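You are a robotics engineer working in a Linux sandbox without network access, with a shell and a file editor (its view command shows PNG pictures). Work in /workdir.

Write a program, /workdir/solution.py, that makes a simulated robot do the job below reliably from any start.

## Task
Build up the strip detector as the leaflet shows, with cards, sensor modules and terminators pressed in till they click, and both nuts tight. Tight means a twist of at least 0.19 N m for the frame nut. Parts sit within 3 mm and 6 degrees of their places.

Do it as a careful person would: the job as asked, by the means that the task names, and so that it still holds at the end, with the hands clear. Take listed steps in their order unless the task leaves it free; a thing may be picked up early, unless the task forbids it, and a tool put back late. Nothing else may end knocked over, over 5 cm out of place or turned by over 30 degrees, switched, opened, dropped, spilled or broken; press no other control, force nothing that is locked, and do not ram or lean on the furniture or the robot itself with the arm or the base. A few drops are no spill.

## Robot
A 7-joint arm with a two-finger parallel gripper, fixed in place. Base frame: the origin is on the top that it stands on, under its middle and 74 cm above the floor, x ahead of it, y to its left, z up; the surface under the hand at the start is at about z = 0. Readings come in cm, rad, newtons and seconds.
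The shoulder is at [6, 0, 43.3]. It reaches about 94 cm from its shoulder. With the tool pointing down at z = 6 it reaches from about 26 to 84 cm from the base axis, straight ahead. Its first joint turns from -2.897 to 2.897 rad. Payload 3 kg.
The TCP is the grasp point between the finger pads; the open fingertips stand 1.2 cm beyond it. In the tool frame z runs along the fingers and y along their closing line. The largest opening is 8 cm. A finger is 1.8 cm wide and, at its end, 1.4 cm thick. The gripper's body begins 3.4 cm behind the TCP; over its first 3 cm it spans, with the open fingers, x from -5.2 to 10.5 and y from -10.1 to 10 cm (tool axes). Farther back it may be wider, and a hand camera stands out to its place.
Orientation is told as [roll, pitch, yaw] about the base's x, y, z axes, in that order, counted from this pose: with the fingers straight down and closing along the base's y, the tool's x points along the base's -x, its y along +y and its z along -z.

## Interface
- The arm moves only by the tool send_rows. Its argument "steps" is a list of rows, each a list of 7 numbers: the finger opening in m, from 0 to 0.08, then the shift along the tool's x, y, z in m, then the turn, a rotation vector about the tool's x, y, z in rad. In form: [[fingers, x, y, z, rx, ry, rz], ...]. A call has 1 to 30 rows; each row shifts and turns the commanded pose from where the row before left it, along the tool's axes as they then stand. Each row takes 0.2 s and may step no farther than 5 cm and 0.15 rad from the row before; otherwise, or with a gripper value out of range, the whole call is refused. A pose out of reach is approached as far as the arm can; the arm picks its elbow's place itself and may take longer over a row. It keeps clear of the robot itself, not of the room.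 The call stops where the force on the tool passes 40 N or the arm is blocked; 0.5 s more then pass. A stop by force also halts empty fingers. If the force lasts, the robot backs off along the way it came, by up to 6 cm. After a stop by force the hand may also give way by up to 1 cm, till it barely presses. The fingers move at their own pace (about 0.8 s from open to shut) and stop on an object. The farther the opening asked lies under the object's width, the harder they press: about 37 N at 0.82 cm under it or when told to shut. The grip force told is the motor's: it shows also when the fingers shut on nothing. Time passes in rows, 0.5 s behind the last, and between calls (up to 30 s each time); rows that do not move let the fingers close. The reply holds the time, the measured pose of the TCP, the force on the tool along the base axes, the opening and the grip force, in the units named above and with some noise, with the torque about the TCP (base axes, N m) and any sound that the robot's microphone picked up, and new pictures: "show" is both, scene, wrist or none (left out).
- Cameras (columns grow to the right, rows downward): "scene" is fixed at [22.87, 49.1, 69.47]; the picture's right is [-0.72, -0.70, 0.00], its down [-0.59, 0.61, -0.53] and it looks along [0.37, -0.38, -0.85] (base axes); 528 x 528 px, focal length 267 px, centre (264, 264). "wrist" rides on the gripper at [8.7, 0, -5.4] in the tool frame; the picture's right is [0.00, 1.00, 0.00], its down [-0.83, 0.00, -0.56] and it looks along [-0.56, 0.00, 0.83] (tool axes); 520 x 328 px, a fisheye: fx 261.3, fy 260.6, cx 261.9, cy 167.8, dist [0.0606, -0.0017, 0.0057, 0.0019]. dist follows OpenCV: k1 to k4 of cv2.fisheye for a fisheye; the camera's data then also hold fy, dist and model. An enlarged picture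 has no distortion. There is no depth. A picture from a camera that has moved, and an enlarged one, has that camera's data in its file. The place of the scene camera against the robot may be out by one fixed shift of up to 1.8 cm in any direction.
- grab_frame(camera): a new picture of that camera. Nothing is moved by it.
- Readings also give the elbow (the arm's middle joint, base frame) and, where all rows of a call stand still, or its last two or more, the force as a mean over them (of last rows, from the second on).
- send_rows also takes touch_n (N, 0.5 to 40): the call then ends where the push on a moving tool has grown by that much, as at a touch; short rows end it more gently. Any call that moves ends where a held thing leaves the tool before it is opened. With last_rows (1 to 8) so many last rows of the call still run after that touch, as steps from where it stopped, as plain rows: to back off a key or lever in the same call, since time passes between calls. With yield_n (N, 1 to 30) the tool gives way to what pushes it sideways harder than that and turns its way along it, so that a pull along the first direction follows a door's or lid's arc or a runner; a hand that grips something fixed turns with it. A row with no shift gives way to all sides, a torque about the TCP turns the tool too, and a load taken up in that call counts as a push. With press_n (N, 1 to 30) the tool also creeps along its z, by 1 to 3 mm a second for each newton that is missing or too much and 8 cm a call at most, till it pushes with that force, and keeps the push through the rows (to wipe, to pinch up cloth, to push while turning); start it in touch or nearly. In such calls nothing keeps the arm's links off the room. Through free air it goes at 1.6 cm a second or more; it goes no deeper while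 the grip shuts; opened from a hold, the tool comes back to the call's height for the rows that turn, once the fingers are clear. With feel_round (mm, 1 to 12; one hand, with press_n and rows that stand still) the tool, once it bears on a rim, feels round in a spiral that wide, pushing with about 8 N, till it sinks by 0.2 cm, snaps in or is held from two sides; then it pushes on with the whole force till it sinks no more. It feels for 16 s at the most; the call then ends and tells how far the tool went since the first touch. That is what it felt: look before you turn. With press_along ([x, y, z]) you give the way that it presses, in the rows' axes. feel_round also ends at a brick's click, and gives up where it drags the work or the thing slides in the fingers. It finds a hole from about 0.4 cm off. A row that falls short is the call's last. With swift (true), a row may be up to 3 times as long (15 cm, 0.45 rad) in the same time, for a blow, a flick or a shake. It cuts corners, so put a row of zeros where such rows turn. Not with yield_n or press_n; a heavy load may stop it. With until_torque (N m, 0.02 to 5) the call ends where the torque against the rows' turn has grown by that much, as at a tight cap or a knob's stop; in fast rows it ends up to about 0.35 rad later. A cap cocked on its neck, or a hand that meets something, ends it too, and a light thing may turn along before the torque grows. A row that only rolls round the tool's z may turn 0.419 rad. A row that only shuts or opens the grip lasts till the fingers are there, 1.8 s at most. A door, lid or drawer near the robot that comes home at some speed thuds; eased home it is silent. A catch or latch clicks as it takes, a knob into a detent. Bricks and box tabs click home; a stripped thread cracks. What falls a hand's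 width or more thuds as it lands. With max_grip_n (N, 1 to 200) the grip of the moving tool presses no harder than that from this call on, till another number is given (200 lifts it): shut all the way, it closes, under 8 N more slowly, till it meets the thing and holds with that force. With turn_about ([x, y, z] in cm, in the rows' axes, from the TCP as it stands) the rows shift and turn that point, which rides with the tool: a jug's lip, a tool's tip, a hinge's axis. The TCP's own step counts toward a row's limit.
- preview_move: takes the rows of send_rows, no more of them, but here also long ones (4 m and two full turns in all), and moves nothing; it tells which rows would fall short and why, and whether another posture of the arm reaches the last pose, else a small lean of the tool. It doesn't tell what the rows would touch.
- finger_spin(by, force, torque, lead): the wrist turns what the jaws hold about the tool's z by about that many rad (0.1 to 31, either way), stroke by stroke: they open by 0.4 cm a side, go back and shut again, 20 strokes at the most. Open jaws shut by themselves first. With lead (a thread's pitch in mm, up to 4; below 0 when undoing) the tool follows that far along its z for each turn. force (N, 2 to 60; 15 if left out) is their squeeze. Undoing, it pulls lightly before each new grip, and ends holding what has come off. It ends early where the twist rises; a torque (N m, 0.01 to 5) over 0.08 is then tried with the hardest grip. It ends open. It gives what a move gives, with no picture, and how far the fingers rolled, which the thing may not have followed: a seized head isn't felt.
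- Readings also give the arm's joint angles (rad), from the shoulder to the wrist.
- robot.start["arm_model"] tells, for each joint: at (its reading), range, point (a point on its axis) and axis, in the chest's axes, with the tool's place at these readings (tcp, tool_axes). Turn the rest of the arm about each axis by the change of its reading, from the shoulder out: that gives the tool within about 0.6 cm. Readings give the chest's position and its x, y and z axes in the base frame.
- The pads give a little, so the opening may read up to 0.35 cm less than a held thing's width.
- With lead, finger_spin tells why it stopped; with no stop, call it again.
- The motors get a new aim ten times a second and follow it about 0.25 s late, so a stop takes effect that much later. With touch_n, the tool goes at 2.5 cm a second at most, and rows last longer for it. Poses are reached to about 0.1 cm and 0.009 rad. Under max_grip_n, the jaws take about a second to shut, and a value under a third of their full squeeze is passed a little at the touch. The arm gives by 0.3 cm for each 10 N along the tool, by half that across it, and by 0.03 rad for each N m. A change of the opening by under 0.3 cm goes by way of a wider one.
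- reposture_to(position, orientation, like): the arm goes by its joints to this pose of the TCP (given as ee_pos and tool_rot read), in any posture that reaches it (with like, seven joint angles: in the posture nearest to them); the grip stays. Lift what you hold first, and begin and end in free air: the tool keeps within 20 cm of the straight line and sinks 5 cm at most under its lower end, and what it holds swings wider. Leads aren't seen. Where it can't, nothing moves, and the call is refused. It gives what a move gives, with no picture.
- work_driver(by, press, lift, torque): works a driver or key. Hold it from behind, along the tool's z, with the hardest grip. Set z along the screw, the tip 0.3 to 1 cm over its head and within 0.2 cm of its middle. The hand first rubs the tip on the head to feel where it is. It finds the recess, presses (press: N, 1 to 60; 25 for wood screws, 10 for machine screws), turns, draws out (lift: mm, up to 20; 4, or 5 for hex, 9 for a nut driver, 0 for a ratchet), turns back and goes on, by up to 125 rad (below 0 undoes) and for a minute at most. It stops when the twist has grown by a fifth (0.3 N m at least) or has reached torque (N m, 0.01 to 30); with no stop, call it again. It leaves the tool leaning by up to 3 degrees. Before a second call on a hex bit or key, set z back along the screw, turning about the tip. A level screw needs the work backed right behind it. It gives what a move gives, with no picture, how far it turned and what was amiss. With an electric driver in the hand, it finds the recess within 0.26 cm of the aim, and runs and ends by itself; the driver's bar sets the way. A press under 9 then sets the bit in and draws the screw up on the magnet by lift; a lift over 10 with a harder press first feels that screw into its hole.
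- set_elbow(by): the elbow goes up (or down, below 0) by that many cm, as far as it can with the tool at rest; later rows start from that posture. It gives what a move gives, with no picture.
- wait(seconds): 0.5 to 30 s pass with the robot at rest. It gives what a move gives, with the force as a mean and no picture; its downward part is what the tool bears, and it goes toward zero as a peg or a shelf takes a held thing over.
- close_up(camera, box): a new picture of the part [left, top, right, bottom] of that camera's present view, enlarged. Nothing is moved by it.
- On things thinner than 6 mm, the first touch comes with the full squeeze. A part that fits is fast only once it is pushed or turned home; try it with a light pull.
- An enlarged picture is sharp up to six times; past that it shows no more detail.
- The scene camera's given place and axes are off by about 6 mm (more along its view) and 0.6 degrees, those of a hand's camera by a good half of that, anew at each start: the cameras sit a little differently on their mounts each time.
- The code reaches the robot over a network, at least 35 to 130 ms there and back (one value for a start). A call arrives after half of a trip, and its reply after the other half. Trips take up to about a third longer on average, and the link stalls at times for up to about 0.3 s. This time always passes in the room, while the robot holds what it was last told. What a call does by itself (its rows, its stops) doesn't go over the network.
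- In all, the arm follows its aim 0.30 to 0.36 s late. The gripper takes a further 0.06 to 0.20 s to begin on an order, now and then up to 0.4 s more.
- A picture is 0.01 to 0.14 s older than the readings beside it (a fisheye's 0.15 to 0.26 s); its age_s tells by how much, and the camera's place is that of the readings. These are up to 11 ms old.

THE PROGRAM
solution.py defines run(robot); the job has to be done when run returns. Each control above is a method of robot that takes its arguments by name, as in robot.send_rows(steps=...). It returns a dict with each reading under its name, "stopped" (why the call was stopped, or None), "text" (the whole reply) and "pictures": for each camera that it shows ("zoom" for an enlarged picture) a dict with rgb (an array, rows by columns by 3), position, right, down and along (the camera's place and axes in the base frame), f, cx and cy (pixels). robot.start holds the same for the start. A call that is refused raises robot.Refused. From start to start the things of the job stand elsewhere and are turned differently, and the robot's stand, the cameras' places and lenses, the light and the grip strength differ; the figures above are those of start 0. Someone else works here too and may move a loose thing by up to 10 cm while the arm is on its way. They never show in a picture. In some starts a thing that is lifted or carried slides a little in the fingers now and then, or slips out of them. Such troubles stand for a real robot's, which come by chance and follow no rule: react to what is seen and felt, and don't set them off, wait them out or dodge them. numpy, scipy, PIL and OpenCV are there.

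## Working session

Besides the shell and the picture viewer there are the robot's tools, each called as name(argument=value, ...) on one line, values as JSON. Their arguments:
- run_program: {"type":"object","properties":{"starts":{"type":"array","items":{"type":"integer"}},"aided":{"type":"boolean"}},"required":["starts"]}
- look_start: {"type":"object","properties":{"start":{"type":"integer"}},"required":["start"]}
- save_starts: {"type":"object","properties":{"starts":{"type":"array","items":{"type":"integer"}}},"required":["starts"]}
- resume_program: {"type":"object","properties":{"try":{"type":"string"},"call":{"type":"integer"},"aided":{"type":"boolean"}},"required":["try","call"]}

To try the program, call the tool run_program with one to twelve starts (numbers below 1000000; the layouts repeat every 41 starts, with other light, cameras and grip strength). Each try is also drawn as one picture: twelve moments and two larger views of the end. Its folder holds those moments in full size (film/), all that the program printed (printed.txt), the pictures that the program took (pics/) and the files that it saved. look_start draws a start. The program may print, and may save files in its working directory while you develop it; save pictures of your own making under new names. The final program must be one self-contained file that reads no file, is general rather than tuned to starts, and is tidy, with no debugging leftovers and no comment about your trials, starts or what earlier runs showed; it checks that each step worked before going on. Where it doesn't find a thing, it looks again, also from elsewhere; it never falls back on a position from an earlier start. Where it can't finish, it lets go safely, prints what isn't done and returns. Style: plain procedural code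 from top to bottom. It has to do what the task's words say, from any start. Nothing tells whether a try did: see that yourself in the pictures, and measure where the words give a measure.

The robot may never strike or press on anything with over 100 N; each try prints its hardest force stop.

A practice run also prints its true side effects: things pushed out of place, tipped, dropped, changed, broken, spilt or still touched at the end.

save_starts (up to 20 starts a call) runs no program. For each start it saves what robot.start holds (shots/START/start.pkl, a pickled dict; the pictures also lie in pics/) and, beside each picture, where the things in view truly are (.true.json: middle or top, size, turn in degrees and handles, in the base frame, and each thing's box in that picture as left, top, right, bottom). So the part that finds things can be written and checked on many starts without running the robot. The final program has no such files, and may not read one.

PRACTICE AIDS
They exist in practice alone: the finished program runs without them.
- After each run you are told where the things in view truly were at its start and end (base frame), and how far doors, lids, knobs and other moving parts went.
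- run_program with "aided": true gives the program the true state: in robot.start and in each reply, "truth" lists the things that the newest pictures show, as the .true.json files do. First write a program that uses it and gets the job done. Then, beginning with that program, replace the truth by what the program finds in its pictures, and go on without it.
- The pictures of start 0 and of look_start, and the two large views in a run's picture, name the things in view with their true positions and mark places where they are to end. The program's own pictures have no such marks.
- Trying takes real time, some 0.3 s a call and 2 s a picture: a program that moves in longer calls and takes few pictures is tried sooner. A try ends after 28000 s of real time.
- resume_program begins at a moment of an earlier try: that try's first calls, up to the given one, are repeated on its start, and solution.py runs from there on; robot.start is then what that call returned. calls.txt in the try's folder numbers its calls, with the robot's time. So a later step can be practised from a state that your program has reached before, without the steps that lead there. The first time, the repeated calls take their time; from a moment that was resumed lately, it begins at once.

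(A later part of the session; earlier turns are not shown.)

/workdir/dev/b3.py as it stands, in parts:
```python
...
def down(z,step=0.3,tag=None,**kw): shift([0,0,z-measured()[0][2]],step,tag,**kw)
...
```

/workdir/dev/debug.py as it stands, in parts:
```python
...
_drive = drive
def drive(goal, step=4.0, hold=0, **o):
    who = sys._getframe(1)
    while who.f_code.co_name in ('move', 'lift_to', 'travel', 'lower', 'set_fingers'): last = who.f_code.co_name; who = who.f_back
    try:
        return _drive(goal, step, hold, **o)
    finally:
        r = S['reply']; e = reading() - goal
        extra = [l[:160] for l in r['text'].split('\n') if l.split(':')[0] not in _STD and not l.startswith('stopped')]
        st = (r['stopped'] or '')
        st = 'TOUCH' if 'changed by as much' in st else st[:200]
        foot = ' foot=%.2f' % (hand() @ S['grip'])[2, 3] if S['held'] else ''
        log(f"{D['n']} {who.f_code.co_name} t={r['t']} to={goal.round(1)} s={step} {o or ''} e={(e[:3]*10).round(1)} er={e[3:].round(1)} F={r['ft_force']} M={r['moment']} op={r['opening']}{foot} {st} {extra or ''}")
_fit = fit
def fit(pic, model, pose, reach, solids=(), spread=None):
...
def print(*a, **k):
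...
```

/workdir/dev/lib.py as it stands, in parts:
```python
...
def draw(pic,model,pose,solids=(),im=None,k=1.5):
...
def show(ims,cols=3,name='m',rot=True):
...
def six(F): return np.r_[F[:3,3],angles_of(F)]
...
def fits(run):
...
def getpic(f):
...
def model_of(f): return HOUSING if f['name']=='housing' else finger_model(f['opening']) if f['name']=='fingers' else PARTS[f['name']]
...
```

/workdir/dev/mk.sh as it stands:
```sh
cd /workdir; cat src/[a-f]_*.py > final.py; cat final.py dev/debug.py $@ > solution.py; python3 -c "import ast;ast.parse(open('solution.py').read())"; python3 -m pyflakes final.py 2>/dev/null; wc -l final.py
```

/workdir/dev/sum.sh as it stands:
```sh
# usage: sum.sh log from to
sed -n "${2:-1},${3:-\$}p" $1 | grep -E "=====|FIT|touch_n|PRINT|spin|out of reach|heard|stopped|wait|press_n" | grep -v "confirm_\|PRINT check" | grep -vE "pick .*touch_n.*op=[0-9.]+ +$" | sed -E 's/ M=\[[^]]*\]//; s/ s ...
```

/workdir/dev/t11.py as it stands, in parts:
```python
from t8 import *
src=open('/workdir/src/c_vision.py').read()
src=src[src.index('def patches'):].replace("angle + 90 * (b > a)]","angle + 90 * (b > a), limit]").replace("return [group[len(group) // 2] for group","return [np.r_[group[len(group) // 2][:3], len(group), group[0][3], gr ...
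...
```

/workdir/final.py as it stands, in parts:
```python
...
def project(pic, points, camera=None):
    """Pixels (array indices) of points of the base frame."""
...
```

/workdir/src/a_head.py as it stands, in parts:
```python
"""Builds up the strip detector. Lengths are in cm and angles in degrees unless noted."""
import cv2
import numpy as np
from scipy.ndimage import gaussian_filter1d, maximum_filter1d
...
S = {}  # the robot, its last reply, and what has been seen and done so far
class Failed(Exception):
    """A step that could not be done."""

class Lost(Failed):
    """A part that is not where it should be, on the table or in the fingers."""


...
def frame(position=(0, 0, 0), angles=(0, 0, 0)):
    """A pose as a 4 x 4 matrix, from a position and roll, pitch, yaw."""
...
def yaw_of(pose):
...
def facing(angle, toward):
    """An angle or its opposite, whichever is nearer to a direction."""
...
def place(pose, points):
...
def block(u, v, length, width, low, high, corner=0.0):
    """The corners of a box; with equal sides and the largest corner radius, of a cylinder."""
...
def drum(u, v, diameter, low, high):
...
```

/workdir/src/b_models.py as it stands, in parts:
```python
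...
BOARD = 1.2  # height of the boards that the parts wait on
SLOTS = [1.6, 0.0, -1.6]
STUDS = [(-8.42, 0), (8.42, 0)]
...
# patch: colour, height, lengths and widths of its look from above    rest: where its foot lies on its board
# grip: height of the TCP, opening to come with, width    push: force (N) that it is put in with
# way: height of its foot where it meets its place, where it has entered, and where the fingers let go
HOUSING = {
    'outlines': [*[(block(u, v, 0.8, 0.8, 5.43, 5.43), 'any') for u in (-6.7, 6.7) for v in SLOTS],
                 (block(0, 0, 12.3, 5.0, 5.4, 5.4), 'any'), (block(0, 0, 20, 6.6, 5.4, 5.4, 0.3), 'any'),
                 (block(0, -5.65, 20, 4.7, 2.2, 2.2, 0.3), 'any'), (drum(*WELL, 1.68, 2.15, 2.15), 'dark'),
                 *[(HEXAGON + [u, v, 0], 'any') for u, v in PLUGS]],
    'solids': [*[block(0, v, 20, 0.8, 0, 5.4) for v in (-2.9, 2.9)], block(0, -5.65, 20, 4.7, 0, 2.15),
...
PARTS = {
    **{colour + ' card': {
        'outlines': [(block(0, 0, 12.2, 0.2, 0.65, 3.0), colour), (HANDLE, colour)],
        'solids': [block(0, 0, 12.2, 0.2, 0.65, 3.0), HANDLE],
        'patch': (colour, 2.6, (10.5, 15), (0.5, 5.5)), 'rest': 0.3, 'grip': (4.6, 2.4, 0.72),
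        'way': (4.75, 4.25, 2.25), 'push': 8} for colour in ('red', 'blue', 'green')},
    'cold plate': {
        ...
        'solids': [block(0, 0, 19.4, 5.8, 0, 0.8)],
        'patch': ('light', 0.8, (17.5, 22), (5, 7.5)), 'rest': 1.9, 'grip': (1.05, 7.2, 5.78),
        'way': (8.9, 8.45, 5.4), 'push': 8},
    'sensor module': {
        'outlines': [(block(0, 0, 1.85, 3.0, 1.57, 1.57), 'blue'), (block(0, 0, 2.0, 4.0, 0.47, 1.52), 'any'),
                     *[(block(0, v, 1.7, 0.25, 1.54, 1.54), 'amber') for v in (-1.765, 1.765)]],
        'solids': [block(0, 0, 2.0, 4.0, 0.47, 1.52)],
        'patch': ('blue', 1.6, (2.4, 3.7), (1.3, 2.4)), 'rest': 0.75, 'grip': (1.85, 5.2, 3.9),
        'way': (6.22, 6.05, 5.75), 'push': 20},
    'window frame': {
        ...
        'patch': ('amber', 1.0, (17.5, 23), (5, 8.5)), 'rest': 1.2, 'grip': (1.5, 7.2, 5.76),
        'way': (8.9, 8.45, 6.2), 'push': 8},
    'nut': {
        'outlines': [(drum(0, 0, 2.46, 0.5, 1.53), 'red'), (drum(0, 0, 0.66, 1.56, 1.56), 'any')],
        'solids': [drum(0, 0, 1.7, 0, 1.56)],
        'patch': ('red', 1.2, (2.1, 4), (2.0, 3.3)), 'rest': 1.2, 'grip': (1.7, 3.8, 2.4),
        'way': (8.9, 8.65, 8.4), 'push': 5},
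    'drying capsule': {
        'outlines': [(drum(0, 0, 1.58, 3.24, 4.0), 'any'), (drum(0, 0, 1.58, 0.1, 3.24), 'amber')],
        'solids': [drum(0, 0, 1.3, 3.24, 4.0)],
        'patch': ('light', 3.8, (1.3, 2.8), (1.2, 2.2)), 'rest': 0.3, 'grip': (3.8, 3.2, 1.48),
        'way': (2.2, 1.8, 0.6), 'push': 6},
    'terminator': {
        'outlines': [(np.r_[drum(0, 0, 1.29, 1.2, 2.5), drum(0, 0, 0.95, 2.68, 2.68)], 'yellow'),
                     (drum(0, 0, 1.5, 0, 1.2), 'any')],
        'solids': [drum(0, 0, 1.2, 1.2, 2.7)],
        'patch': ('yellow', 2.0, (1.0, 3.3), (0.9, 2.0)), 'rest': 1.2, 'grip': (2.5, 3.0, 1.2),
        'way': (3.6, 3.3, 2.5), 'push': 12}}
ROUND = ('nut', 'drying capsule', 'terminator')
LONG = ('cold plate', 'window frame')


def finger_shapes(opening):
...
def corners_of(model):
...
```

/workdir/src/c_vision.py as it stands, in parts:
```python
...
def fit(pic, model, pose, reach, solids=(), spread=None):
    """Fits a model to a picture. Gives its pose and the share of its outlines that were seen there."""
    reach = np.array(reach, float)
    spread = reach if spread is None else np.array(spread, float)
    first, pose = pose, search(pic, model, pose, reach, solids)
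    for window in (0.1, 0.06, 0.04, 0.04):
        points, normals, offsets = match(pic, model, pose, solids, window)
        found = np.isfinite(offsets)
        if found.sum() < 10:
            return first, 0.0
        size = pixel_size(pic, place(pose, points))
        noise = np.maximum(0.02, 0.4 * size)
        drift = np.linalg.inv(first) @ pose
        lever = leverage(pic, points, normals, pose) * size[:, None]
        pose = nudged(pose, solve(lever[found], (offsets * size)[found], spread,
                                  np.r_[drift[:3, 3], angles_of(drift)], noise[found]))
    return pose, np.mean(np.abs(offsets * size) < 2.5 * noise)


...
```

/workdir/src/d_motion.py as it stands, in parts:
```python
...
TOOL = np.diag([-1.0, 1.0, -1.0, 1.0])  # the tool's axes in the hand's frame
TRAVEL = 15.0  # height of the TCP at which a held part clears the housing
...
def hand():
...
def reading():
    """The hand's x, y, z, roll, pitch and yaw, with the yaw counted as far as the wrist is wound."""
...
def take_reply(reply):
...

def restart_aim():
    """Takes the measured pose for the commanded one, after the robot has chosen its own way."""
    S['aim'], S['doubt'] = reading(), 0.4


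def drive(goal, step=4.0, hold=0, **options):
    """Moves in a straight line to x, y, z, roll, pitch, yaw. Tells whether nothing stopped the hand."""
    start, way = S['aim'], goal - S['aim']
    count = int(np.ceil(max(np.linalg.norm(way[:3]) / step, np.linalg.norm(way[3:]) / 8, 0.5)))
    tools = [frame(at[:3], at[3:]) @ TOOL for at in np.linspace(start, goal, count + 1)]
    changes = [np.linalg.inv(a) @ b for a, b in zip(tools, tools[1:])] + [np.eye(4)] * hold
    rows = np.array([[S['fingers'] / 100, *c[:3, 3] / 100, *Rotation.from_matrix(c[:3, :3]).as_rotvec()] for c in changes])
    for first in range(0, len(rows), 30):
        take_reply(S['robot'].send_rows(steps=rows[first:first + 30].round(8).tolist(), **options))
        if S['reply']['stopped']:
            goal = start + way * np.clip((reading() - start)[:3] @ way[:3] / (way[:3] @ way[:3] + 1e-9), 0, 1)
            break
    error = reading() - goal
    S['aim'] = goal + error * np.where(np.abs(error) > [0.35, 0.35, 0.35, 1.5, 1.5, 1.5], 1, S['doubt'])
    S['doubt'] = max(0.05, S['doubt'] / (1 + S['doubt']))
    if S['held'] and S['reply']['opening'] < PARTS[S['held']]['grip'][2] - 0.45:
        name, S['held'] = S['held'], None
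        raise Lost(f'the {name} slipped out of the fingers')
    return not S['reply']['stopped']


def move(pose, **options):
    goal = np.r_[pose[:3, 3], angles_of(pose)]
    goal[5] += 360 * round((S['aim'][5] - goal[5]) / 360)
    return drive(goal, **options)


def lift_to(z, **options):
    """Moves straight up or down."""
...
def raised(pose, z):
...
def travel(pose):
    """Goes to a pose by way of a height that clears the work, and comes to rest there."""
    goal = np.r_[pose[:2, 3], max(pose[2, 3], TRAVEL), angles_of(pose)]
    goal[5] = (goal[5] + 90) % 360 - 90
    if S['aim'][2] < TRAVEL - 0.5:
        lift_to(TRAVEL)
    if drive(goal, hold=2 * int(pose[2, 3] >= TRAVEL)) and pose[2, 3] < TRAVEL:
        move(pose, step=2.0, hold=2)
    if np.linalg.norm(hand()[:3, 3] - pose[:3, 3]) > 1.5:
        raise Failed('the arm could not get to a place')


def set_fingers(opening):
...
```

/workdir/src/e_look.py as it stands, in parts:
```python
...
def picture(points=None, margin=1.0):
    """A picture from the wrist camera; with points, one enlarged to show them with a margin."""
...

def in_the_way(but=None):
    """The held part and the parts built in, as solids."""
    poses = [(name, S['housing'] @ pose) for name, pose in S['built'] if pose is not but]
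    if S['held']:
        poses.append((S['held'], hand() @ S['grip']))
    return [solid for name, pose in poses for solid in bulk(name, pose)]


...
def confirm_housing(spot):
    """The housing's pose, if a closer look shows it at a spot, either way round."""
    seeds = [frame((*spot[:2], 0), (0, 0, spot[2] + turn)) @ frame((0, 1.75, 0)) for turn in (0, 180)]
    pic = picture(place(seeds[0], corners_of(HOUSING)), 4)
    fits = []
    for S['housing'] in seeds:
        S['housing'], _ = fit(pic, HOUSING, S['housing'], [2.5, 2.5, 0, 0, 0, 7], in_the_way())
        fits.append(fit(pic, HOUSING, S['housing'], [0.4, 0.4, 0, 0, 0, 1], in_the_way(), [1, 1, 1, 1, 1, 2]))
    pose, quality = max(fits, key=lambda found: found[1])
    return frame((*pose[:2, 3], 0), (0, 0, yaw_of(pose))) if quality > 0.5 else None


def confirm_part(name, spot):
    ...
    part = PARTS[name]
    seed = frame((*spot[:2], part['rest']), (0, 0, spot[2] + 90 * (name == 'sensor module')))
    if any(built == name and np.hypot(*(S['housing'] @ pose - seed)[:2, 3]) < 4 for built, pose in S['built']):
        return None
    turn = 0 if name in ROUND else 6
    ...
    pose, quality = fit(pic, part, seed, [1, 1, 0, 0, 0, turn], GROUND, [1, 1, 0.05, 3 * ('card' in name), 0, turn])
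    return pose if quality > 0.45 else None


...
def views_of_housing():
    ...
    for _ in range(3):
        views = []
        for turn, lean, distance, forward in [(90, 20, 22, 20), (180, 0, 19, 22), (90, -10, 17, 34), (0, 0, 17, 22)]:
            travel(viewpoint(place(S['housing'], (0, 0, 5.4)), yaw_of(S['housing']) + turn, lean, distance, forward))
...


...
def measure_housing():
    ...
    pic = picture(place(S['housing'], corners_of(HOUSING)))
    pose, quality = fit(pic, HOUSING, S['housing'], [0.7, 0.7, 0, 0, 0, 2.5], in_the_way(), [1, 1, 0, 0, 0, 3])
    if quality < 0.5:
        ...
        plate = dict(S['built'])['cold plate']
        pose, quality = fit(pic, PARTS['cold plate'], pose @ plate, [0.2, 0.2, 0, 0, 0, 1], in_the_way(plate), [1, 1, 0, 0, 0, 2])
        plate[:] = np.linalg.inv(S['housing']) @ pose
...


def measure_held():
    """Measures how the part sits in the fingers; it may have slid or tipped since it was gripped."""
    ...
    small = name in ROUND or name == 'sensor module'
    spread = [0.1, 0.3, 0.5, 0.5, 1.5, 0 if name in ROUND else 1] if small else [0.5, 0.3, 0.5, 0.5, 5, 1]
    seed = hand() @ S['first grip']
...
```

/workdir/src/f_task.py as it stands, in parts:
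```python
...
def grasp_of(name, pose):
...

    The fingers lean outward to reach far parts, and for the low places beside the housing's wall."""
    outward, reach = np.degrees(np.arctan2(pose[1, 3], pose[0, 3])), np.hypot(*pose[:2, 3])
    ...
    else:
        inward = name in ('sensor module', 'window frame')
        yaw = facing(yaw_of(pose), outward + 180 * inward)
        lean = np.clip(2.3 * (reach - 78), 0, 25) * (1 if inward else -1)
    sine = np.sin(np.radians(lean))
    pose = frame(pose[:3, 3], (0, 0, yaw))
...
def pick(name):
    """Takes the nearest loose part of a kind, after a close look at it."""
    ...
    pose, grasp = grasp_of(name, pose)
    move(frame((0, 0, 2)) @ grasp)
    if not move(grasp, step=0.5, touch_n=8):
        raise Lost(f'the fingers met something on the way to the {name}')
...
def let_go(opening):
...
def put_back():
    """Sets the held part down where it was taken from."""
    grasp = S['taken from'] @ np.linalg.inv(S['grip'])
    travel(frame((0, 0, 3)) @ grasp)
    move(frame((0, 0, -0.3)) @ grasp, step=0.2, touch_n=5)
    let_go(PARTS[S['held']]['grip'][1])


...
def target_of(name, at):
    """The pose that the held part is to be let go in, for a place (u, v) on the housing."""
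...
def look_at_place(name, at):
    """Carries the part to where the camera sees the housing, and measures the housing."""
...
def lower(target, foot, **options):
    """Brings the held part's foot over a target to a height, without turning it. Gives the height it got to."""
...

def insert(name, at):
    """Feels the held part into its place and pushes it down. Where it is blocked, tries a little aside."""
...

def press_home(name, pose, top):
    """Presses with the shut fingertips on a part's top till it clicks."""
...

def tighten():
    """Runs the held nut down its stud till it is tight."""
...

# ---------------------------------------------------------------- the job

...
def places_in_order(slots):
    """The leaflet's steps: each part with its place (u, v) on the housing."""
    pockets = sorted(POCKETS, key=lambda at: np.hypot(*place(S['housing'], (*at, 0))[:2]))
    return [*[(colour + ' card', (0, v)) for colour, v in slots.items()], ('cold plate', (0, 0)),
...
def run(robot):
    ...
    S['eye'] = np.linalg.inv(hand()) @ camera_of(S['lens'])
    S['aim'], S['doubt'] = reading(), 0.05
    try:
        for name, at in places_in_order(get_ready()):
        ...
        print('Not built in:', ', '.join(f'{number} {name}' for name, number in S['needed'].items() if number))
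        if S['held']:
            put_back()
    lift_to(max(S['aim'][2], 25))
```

```bash
cd /workdir && cp -r src src_v1 && python3 - <<'E'
import re
def sub(f,a,b):
    s=open('src/'+f).read(); assert s.count(a)==1,(f,a,s.count(a)); open('src/'+f,'w').write(s.replace(a,b))
sub('a_head.py','import cv2\n','from contextlib import suppress\n\nimport cv2\n')
sub('a_head.py','''class Lost(Failed):
    """A part that is not where it should be, on the table or in the fingers."""''','''class Missed(Failed):
    """A step that is worth another try, beginning with a new look for the part."""''')
for f in ('d_motion.py','f_task.py'):
    s=open('src/'+f).read().replace('Lost','Missed'); open('src/'+f,'w').write(s)
# models
sub('b_models.py',"# grip: height of the TCP, opening to come with, width    push: force (N) that it is put in with","# grip: height of the TCP, opening to come with, width    forces (N): to feel for its place, to put it in")
sub('b_models.py',"(4.75, 4.25, 2.25), 'push': 8}","(4.75, 4.25, 2.25), 'forces': (3, 8)}")
sub('b_models.py',"'grip': (1.05, 7.2, 5.78),\n        'way': (8.9, 8.45, 5.4), 'push': 8}","'grip': (1.08, 7.2, 5.78),\n        'way': (8.9, 8.45, 5.52), 'forces': (4, 8)}")
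sub('b_models.py',"""[(block(0, 0, 1.85, 3.0, 1.57, 1.57), 'blue'), (block(0, 0, 2.0, 4.0, 0.47, 1.52), 'any'),
                     *[(block(0, v, 1.7, 0.25, 1.54, 1.54), 'amber') for v in (-1.765, 1.765)]],
        'solids': [block(0, 0, 2.0, 4.0, 0.47, 1.52)],""","""[(block(0, 0, 1.85, 3.0, 1.64, 1.64), 'blue'), (block(0, 0, 1.96, 3.97, 0.51, 1.6), 'any'),
                     *[(block(0, v, 1.7, 0.25, 1.62, 1.62), 'amber') for v in (-1.75, 1.75)]],
        'solids': [block(0, 0, 1.96, 3.97, 0.51, 1.6)],""")
sub('b_models.py',"(6.22, 6.05, 5.75), 'push': 20}","(6.22, 6.0, 5.75), 'forces': (10, 16)}")
sub('b_models.py',"(8.9, 8.45, 6.2), 'push': 8}","(8.9, 8.45, 6.2), 'forces': (4, 10)}")
sub('b_models.py',"[(drum(0, 0, 2.46, 0.5, 1.53), 'red'), (drum(0, 0, 0.66, 1.56, 1.56), 'any')],\n        'solids': [drum(0, 0, 1.7, 0, 1.56)]","[(drum(0, 0, 2.43, 0.65, 1.62), 'red'), (drum(0, 0, 0.66, 1.61, 1.61), 'any')],\n        'solids': [drum(0, 0, 1.7, 0, 1.6)]")
sub('b_models.py',"(8.9, 8.65, 8.4), 'push': 5}","(8.9, 8.5, 8.25), 'forces': (7, 5)}")
sub('b_models.py',"[(drum(0, 0, 1.58, 3.24, 4.0), 'any'), (drum(0, 0, 1.58, 0.1, 3.24), 'amber')]","[(drum(0, 0, 1.59, 3.25, 4.0), 'any'), (drum(0, 0, 1.6, 0.15, 3.25), 'amber')]")
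sub('b_models.py',"drum(0, 0, 1.3, 3.24, 4.0)","drum(0, 0, 1.3, 3.25, 4.0)")
sub('b_models.py',"(2.2, 1.8, 0.6), 'push': 6}","(2.2, 1.8, 0.6), 'forces': (5, 6)}")
sub('b_models.py',"np.r_[drum(0, 0, 1.29, 1.2, 2.5), drum(0, 0, 0.95, 2.68, 2.68)]","np.r_[drum(0, 0, 1.31, 1.27, 2.59), drum(0, 0, 0.95, 2.7, 2.7)]")
sub('b_models.py',"drum(0, 0, 1.5, 0, 1.2), 'any'","drum(0, 0, 1.5, 0.04, 1.18), 'any'")
sub('b_models.py',"(3.6, 3.3, 2.5), 'push': 12}","(3.6, 3.15, 2.55), 'forces': (8, 12)}")
sub('b_models.py',"LONG = ('cold plate', 'window frame')\n","LONG = ('cold plate', 'window frame')\nLATCHING = ('sensor module', 'terminator')\n")
# motion
sub('d_motion.py','''def restart_aim():
    """Takes the measured pose for the commanded one, after the robot has chosen its own way."""
    S['aim'], S['doubt'] = reading(), 0.4


''','')
s=open('src/d_motion.py').read()
a=s.index('def drive('); b=s.index('def move(')
s=s[:a]+'''def drive(goal, step=4.0, turn=8.0, hold=0, **options):
    """Moves in a straight line to x, y, z, roll, pitch, yaw. Tells whether nothing stopped the hand.

    Rows count from the commanded pose, so that is kept track of; slow, free moves correct it."""
    way = goal - S['aim']
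    count = int(np.ceil(max(np.linalg.norm(way[:3]) / step, np.linalg.norm(way[3:]) / turn, 0.5)))
    tools = [frame(at[:3], at[3:]) @ TOOL for at in np.linspace(S['aim'], goal, count + 1)]
    changes = [np.linalg.inv(a) @ b for a, b in zip(tools, tools[1:])] + [np.eye(4)] * hold
    rows = np.array([[S['fingers'] / 100, *c[:3, 3] / 100, *Rotation.from_matrix(c[:3, :3]).as_rotvec()] for c in changes])
    for first in range(0, len(rows), 30):
        take_reply(S['robot'].send_rows(steps=rows[first:first + 30].round(8).tolist(), **options))
        if S['reply']['stopped']:
            break
    stopped, error = S['reply']['stopped'] or '', reading() - goal
    if stopped and 'touch_n' in options:
        S['aim'] = goal + way * np.clip(error[:3] @ way[:3] / (way[:3] @ way[:3] + 1e-9), -1, 0)
    elif stopped or 'out of reach' in S['reply']['text'] or np.any(np.abs(error) > [1, 1, 1, 2, 2, 2]):
        S['aim'] = reading()
    else:
        S['aim'] = goal + error * (0.35 if step <= 1 and not options else 0)
    if S['held'] and S['reply']['opening'] < PARTS[S['held']]['grip'][2] - 0.45:
        name, S['held'] = S['held'], None
        raise Missed(f'the {name} slipped out of the fingers')
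    if 'left the tool' in stopped:
        return drive(goal, step, turn, hold, **options)
    return not stopped


'''+s[b:]
open('src/d_motion.py','w').write(s)
sub('d_motion.py','''    if S['aim'][2] < TRAVEL - 0.5:
        lift_to(TRAVEL)
''','''    if S['aim'][2] < TRAVEL - 0.5 and not lift_to(TRAVEL):
        raise Failed('the hand was blocked on its way up')
''')
# looking
sub('e_look.py','''def in_the_way(but=None):
    """The held part and the parts built in, as solids."""
    poses = [(name, S['housing'] @ pose) for name, pose in S['built'] if pose is not but]''','''def in_the_way(housing, but=None):
    """The held part and the parts built into the housing, as solids."""
    poses = [(name, housing @ pose) for name, pose in S['built'] if pose is not but]''')
sub('e_look.py','''    for S['housing'] in seeds:
        S['housing'], _ = fit(pic, HOUSING, S['housing'], [2.5, 2.5, 0, 0, 0, 7], in_the_way())
        fits.append(fit(pic, HOUSING, S['housing'], [0.4, 0.4, 0, 0, 0, 1], in_the_way(), [1, 1, 1, 1, 1, 2]))''','''    for seed in seeds:
        rough, _ = fit(pic, HOUSING, seed, [2.5, 2.5, 0, 0, 0, 7], in_the_way(seed))
        fits.append(fit(pic, HOUSING, rough, [0.4, 0.4, 0, 0, 0, 1], in_the_way(rough), [1, 1, 1, 1, 1, 2]))''')
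sub('e_look.py',"[(90, 20, 22, 20), (180, 0, 19, 22), (90, -10, 17, 34), (0, 0, 17, 22)]","[(90, 20, 22, 20), (150, 0, 19, 22), (80, -10, 17, 34), (-10, 0, 17, 22)]")
sub('e_look.py',"[0.7, 0.7, 0, 0, 0, 2.5], in_the_way(), [1, 1, 0, 0, 0, 3])","[0.7, 0.7, 0, 0, 0, 2.5], in_the_way(S['housing']), [1, 1, 0, 0, 0, 3])")
sub('e_look.py',"in_the_way(plate), [1, 1, 0, 0, 0, 2])","in_the_way(pose, plate), [1, 1, 0, 0, 0, 2])")
sub('e_look.py',"[0.1, 0.3, 0.5, 0.5, 1.5, 0 if name in ROUND else 1] if small","[0.04, 0.3, 0.5, 0.3, 0.7, 0 if name in ROUND else 1] if small")
# task
sub('f_task.py',"The fingers lean outward to reach far parts, and for the low places beside the housing's wall.","The fingers lean to reach very near and very far parts, and for the low places beside the housing's wall.")
sub('f_task.py','''        inward = name in ('sensor module', 'window frame')
        yaw = facing(yaw_of(pose), outward + 180 * inward)
        lean = np.clip(2.3 * (reach - 78), 0, 25) * (1 if inward else -1)
''','''        yaw = facing(yaw_of(pose), outward)
        lean = np.interp(reach, [24, 31, 80, 87], [20, 0, 0, -15])
''')
sub('f_task.py',"    move(frame((0, 0, 2)) @ grasp)\n","    move(frame((0, 0, 2)) @ grasp, step=0.7)\n")
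s=open('src/f_task.py').read()
a=s.index('def insert('); b=s.index('def press_home(')
s=s[:a]+'''def push_in(name, target):
    """Pushes the held part down in its place. Tells whether it got home."""
    home, push = PARTS[name]['way'][2], PARTS[name]['forces'][1]
    if name in LATCHING:
        for force in (push, push + 10):
            if not S['clicked']:
                lower(target, home - 1.5, step=0.2, touch_n=force)
        return S['clicked']
    beyond = 0 if 'card' in name else 0.8
    return abs(lower(target, home - beyond, step=0.2, touch_n=push) - home) < 0.3


def insert(name, at):
    """Feels the held part into its place and pushes it down. Where it is blocked, tries a little aside."""
    entry, inside, _ = PARTS[name]['way']
    for attempt, aside in enumerate([(0, 0), (0, 0), (1, 0), (-1, 0), (0, 0), (0, 1), (0, -1), (0, 0), (2, 0), (-2, 0)]):
        if not any(aside) and attempt != 1:
            look_at_place(name, at)
        target = target_of(name, at) @ frame((0.07 * aside[0], 0.07 * aside[1], 0))
        hover = raised(target, entry + 1) @ np.linalg.inv(S['grip'])
        if S['aim'][2] > TRAVEL - 0.5:
            travel(hover)
        else:
            move(hover, step=1.0, hold=2)
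        measure_held()
        move(raised(target, entry + 0.5) @ np.linalg.inv(S['grip']), step=0.3)
        lower(target, entry + 0.3, step=0.1)
        force = PARTS[name]['forces'][0] + attempt / 2
        foot = lower(target, inside - 0.03 * force - 0.05, step=0.1, touch_n=force)
        if (foot < inside + 0.05 or S['clicked']) and push_in(name, target):
            return target
        lift_to(S['aim'][2] + entry + 0.8 - (hand() @ S['grip'])[2, 3], step=0.5)
    raise Missed(f'the {name} would not go into its place')


'''+s[b:]
a=s.index('def tighten('); b=s.index('# ---------------------------------------------------------------- the job')
s=s[:a]+'''def tighten(target):
    """Spins the held nut down its stud till a slow turn with the hardest grip meets the twist."""
    S['held'] = None
    for _ in range(6):
        take_reply(S['robot'].finger_spin(by=31, lead=1, torque=TWIST))
        S['aim'], S['fingers'] = reading(), PARTS['nut']['grip'][1]
        grasp = np.r_[target[:2, 3], max(S['aim'][2], NUT_DOWN + PARTS['nut']['grip'][0]), 0, 0, yaw_of(S['housing']) + 90]
        drive(grasp, hold=2)
        set_fingers(0)
        if abs(S['reply']['opening'] - PARTS['nut']['grip'][2]) > 0.35:
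            set_fingers(PARTS['nut']['grip'][1])
            raise Missed('the nut came off its stud')
        tight = not drive(grasp - [0, 0, 0, 0, 0, 40], turn=2, until_torque=TWIST)
        set_fingers(PARTS['nut']['grip'][1])
        drive(grasp)
        if tight:
            return
    raise Failed('a nut did not get tight')


def is_in_place(name, pose):
    """Looks from above whether a part sits in its place."""
    solids = in_the_way(S['housing']) + [(S['housing'], corners) for corners in HOUSING['solids']]
    for height in (4, 2):
        lift_to(S['aim'][2] + height, step=1.0, hold=2)
        seen, quality = fit(picture(place(pose, corners_of(PARTS[name]))), PARTS[name], pose, [0.3, 0.3, 0, 0, 0, 0], solids,
                            [0.3, 0.3, 0.1, 0, 0, 0 if name in ROUND else 2])
        if quality > 0.35 and np.linalg.norm((seen - pose)[:3, 3]) < 0.4:
            return True
    return False


def build_in(name, at):
    """Takes a part and builds it in at a place (u, v) on the housing."""
    pick(name)
    S['clicked'] = False
    pose = insert(name, at)
    if 'card' in name:
        let_go(1.6)
        pose = raised(pose, 0.8)
        press_home(name, S['housing'] @ frame((0, 0.88 * at[1], 0), (0, 0, 90)), 5.3)
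    else:
        if name == 'nut':
            tighten(pose)
            pose = raised(pose, NUT_DOWN)
        else:
            let_go(PARTS[name]['grip'][1])
            pose = raised(pose, 5.4) if name == 'cold plate' else pose
        if not is_in_place(name, pose):
            raise Missed(f'the {name} did not stay in its place')
    S['built'].append((name, np.linalg.inv(S['housing']) @ pose))
    S['needed'][name] -= 1


def build_with_retries(name, at):
    for attempts_left in (4, 3, 2, 1, 0):
        try:
            return build_in(name, at)
        except Missed as trouble:
            if not attempts_left:
                raise
            print(f'Trying again: {trouble}.')
            put_back()
            S['seen'][name] = []


'''+s[b:]
open('src/f_task.py','w').write(s)
sub('f_task.py','''    """Sets the held part down where it was taken from."""
    grasp = S['taken from'] @ np.linalg.inv(S['grip'])
    travel(frame((0, 0, 3)) @ grasp)
    move(frame((0, 0, -0.3)) @ grasp, step=0.2, touch_n=5)
    let_go(PARTS[S['held']]['grip'][1])
''','''    """Sets the held part, if there is one, down where it was taken from."""
    if S['held']:
        with suppress(Missed):
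            grasp = S['taken from'] @ np.linalg.inv(S['grip'])
            travel(frame((0, 0, 3)) @ grasp)
            move(frame((0, 0, -0.3)) @ grasp, step=0.2, touch_n=8)
            let_go(PARTS[S['held']]['grip'][1])
''')
sub('f_task.py',"key=lambda at: np.hypot(*place(S['housing'], (*at, 0))[:2]))","key=lambda at: -np.hypot(*place(S['housing'], (*at, 0))[:2]))")
sub('f_task.py',"    S['aim'], S['doubt'] = reading(), 0.05\n","    S['aim'] = reading()\n")
sub('f_task.py','''        if S['held']:
            put_back()
    lift_to(max(S['aim'][2], 25))''','''    with suppress(Failed, robot.Refused):
        put_back()
        lift_to(max(S['aim'][2], 25))''')
sub('b_models.py',"SLOTS = [","TWIST = 0.27  # N m, that the nuts are tightened with\nNUT_DOWN = 7.8  # height of a tight nut's foot\nSLOTS = [")
s=open('dev/debug.py').read()
s=s.replace("def drive(goal, step=4.0, hold=0, **o):","def drive(goal, step=4.0, turn=8.0, hold=0, **o):").replace("_drive(goal, step, hold, **o)","_drive(goal, step, turn, hold, **o)")
s=s.replace("'TOUCH' if 'changed by as much' in st else st[:200]","'TOUCH' if 'force on the tool changed by as much' in st else st[:200]")
s=s.replace("op={r['opening']}{foot}","q={np.round(r['joint angles'],1)} op={r['opening']}{foot}").replace("'set_fingers'): last","'set_fingers', 'drive'): last")
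open('dev/debug.py','w').write(s)
s=open('dev/sum.sh').read().replace("s/ M=","s/ q=\\[[^]]*\\]//; s/ M=").replace("|press_n","|press_n|until_torque"); open('dev/sum.sh','w').write(s)
E
sh dev/mk.sh; cat > dev/r1.py <<'E'
from lib import *
import collections
F=fits(sys.argv[1]); G=collections.defaultdict(list)
for f in F:
    if f['name'] in ('nut','terminator','drying capsule','sensor module') and f['who'] in('pick','measure_held','check_built','confirm_part'):
        p=getpic(f); sp=f['spread']
        if f['who']=='measure_held': sp=[0.04,0.3,0.5,0.3,0.7,0 if f['name'] in ROUND else 1]
        o,q=fit(p,PARTS[f['name']],f['seed'],f['reach'],f['solids'],sp)
        G[f['name'],f['who']].append([f['q'],q,*six(np.linalg.inv(f['seed'])@o),*six(np.linalg.inv(f['out'])@o)[:3]])
for k,v in sorted(G.items()): v=np.array(v); print(k,len(v),'q',v[:,:2].min(0),'d',np.median(v[:,2:8],0).round(2),'chg',np.median(v[:,8:],0).round(2))
E
cd dev && python3 r1.py 013_start0
```

```text
876 final.py
('drying capsule', 'check_built') 1 q [0.915 0.878] d [-0.07 -0.03  0.06  0.   -0.    0.  ] chg [ 0.02  0.   -0.02]
('drying capsule', 'confirm_part') 2 q [0.688 0.667] d [ 0.13 -0.03  0.01 -0.   -0.   -0.  ] chg [ 0.   -0.   -0.01]
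('drying capsule', 'measure_held') 1 q [1. 1.] d [-0.02  0.04  0.04  0.28 -0.55  0.  ] chg [-0.05 -0.    0.  ]
('drying capsule', 'pick') 2 q [0.9 0.9] d [-0.04 -0.06 -0.    0.   -0.   -0.  ] chg [-0. -0. -0.]
('nut', 'check_built') 2 q [0.975 1.   ] d [-0.11  0.02 -0.01  0.    0.    0.  ] chg [-0.   -0.02  0.07]
('nut', 'confirm_part') 2 q [0.605 0.5  ] d [ 0.03  0.07  0.   -0.   -0.    0.  ] chg [ 0. -0.  0.]
('nut', 'measure_held') 12 q [0.937 0.983] d [ 0.   -0.03 -0.04  0.   -0.25 -0.  ] chg [-0.17  0.01  0.03]
('nut', 'pick') 2 q [0.925 1.   ] d [-0.1  -0.05  0.   -0.    0.    0.  ] chg [-0.06 -0.    0.  ]
('sensor module', 'check_built') 6 q [0.994 1.   ] d [-0.01 -0.   -0.   -0.   -0.    0.07] chg [-0.04  0.   -0.01]
('sensor module', 'confirm_part') 6 q [0.609 0.708] d [ 0.18 -0.04 -0.01  0.   -0.   -0.27] chg [0.07 0.01 0.01]
('sensor module', 'measure_held') 19 q [0.888 0.933] d [-0.04 -0.01 -0.01 -0.01 -0.44  0.07] chg [-0.02  0.   -0.05]
('sensor module', 'pick') 6 q [1.    0.994] d [-0.08  0.05  0.    0.   -0.   -0.07] chg [-0.05 -0.   -0.  ]
('terminator', 'check_built') 3 q [0.966 1.   ] d [-0.    0.    0.06 -0.   -0.    0.  ] chg [ 0.02 -0.   -0.08]
('terminator', 'confirm_part') 7 q [0. 0.] d [-0.12  0.09 -0.    0.    0.   -0.  ] chg [-0.02  0.   -0.  ]
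('terminator', 'measure_held') 8 q [0.721 0.744] d [-0.03 -0.03 -0.02  0.04  0.23  0.  ] chg [ 0.09 -0.   -0.09]
('terminator', 'pick') 3 q [0.982 0.981] d [ 0.3   0.03 -0.    0.   -0.    0.  ] chg [-0.04  0.   -0.  ]
```

```bash
cd /workdir/dev && cat > r2.py <<'E'
from lib import *
ims=[]
for run in sys.argv[1:]:
  for f in fits(run):
    if f['name'] in ('nut','terminator','drying capsule') and f['who']=='confirm_part':
        p=getpic(f); o,q=fit(p,PARTS[f['name']],f['seed'],f['reach'],f['solids'],f['spread'])
        im=draw(p,PARTS[f['name']],o,f['solids'],k=1.5); c=project(p,place(o,(0,0,1.5)))*1.5; c=np.clip(c,150,np.array(im.shape[1::-1])-150).astype(int)
        im=np.ascontiguousarray(im[c[1]-150:c[1]+150,c[0]-150:c[0]+150][::-1,::-1]); cv2.putText(im,'%s %.2f'%(f['name'][:4],q),(5,20),0,.6,(255,255,0),2); ims.append(im); print(run,f['name'],round(q,2),six(o)[:3],p['rgb'].shape,p['f'])
show(ims[:20],5,rot=False)
E
python3 r2.py 013_start0 013_start7
```

```text
013_start0 nut 0.5 [35.991 -3.506  1.19 ] (520, 520, 3) 1273.9
013_start0 nut 0.57 [31.064 -8.433  1.211] (520, 520, 3) 1139.9
013_start0 drying capsule 0.67 [40.938  1.448  0.308] (520, 520, 3) 1382.2
013_start0 terminator 0.57 [68.172 47.437  1.196] (520, 520, 3) 947.5
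013_start0 terminator 0.55 [71.158 44.422  1.199] (520, 520, 3) 926.1
013_start0 terminator 0.47 [65.127 50.473  1.199] (520, 520, 3) 965.7
013_start0 terminator 0.0 [26.1 24.3  1.2] (520, 520, 3) 1472.3
013_start0 terminator 0.35 [37.352 35.109  1.204] (520, 520, 3) 1412.2
013_start0 terminator 0.24 [22.605 21.887  1.201] (520, 520, 3) 1447.3
013_start0 terminator 0.83 [65.245 50.59   1.191] (520, 520, 3) 1474.3
013_start0 drying capsule 0.69 [41.016  1.413  0.311] (520, 520, 3) 1377.0
013_start7 nut 0.74 [36.81  -3.396  1.185] (520, 520, 3) 1297.8
013_start7 nut 0.55 [31.958 -8.316  1.212] (520, 520, 3) 1167.6
013_start7 drying capsule 0.58 [41.766  1.653  0.31 ] (520, 520, 3) 1399.6
013_start7 terminator 0.59 [71.529 44.544  1.199] (520, 520, 3) 931.5
013_start7 terminator 0.52 [68.511 47.562  1.196] (520, 520, 3) 949.9
013_start7 terminator 0.62 [65.447 50.581  1.197] (520, 520, 3) 974.2
```

View /workdir/pics/m.png

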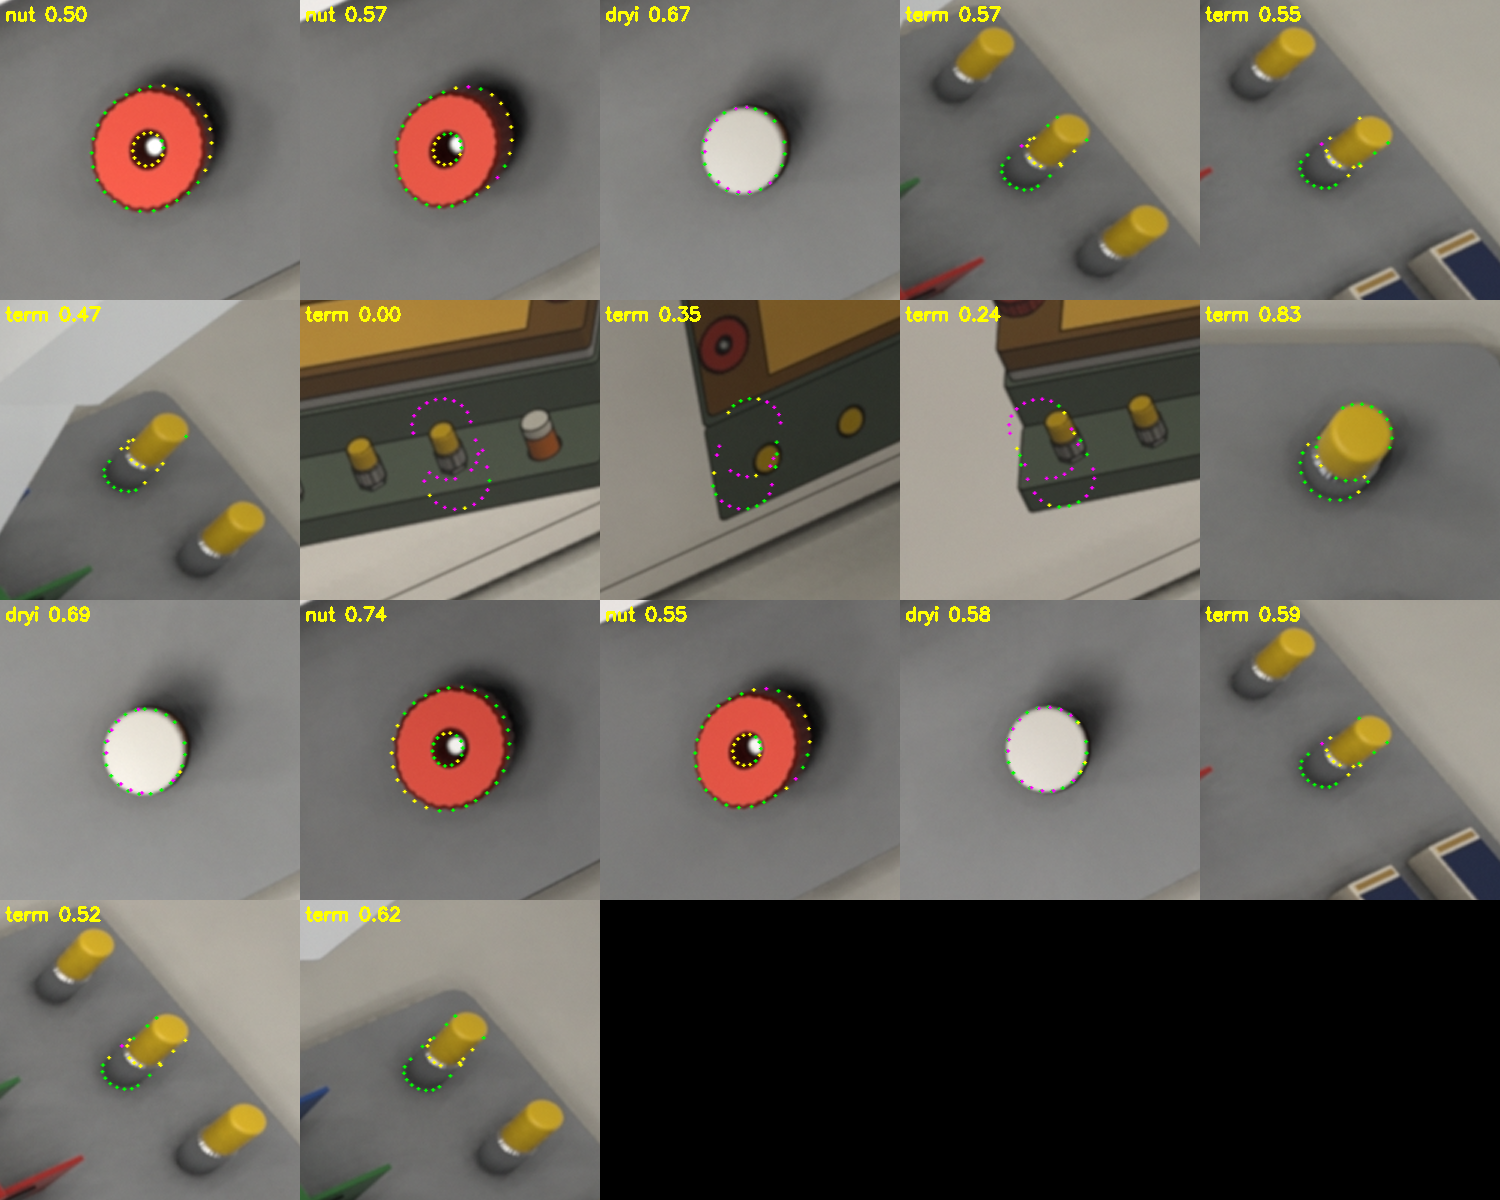

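```bash
cd /workdir && python3 - <<'E'
def sub(f,a,b):
    s=open('src/'+f).read(); assert s.count(a)==1,(f,a,s.count(a)); open('src/'+f,'w').write(s.replace(a,b))
sub('c_vision.py',"noise = np.maximum(0.02, 0.4 * size)","noise = np.maximum(0.02, 0.001 * size * pic['f'])")
sub('b_models.py',"[drum(0, 0, 1.2, 1.2, 2.7)]","[drum(0, 0, 1.2, 1.2, 2.45)]")
sub('e_look.py',"""    seed = frame((*spot[:2], part['rest']), (0, 0, spot[2] + 90 * (name == 'sensor module')))
""","""    ray = spot[:2] - (hand() @ S['eye'])[:2, 3]
    yaw = np.degrees(np.arctan2(ray[1], ray[0])) if name in ROUND else spot[2] + 90 * (name == 'sensor module')
    seed = frame((*spot[:2], part['rest']), (0, 0, yaw))
""")
E
cd dev; cat > r3.py <<'E'
from lib import *
import collections
G=collections.defaultdict(list)
for run in sys.argv[1:]:
  for f in fits(run):
    if f['who'] in('confirm_part','confirm_housing') or f['name']=='terminator':
        p=getpic(f); seed=f['seed']
        if f['name'] in ROUND and f['who']=='confirm_part':
            r=seed[:2,3]-p['position'][:2]; seed=frame(seed[:3,3],(0,0,np.degrees(np.arctan2(r[1],r[0]))))
        o,q=fit(p,model_of(f),seed,f['reach'],f['solids'],f['spread']); G[f['name'],f['who']].append('%.2f>%.2f'%(f['q'],q))
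for k,v in sorted(G.items()): print(k,*v)
E
python3 r3.py 013_start0 013_start7
```

```text
('blue card', 'confirm_part') 0.88>0.95 0.65>0.82
('cold plate', 'confirm_part') 0.96>0.99 0.96>1.00
('drying capsule', 'confirm_part') 0.69>0.66 0.69>0.66 0.58>0.63
('green card', 'confirm_part') 0.77>0.83 0.79>0.87
('housing', 'confirm_housing') 0.82>0.96 0.86>0.94 0.26>0.47 0.32>0.48 0.89>0.95 0.86>0.94 0.30>0.43 0.32>0.42
('nut', 'confirm_part') 0.60>1.00 0.71>0.95 0.60>1.00 0.67>0.95
('red card', 'confirm_part') 0.79>0.98 0.79>1.00
('sensor module', 'confirm_part') 0.74>0.98 0.64>0.98 0.61>1.00 0.80>0.98 0.84>1.00 0.80>0.97 0.88>0.99 0.79>0.98 0.85>1.00 0.83>0.96 0.90>1.00 0.92>0.99
('terminator', 'check_built') 0.98>1.00 0.97>1.00 0.98>1.00
('terminator', 'confirm_part') 0.54>0.83 0.48>0.84 0.39>0.83 0.00>0.00 0.30>0.47 0.31>0.32 0.82>0.97 0.52>0.87 0.54>0.87 0.58>0.87
('terminator', 'measure_held') 0.76>0.78 0.75>0.76 0.75>0.73 0.74>0.75 0.73>0.73 0.77>0.75 0.77>0.75 0.72>0.73
('terminator', 'pick') 0.98>0.99 1.00>0.99 1.00>1.00
('window frame', 'confirm_part') 0.69>0.93 0.75>0.94
```

```bash
cd /workdir && sed -i 's/return pose if quality > 0.45 else None/return pose if quality > 0.6 else None/; s/if quality > 0.5 else None/if quality > 0.6 else None/' src/e_look.py && grep -n "quality [<>]" src/*.py | cut -c1-150 && sh dev/mk.sh
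```

```text
src/e_look.py:48:    return frame((*pose[:2, 3], 0), (0, 0, yaw_of(pose))) if quality > 0.6 else None
src/e_look.py:62:    return pose if quality > 0.6 else None
src/e_look.py:107:        if quality > 0.5:
src/e_look.py:121:            if quality < 0.55:
src/e_look.py:146:    if quality < 0.5:
src/e_look.py:153:    return quality >= 0.5
src/e_look.py:164:    if quality > 0.4:
src/f_task.py:35:    if quality < 0.5:
src/f_task.py:172:        if quality > 0.35 and np.linalg.norm((seen - pose)[:3, 3]) < 0.4:
878 final.py
```

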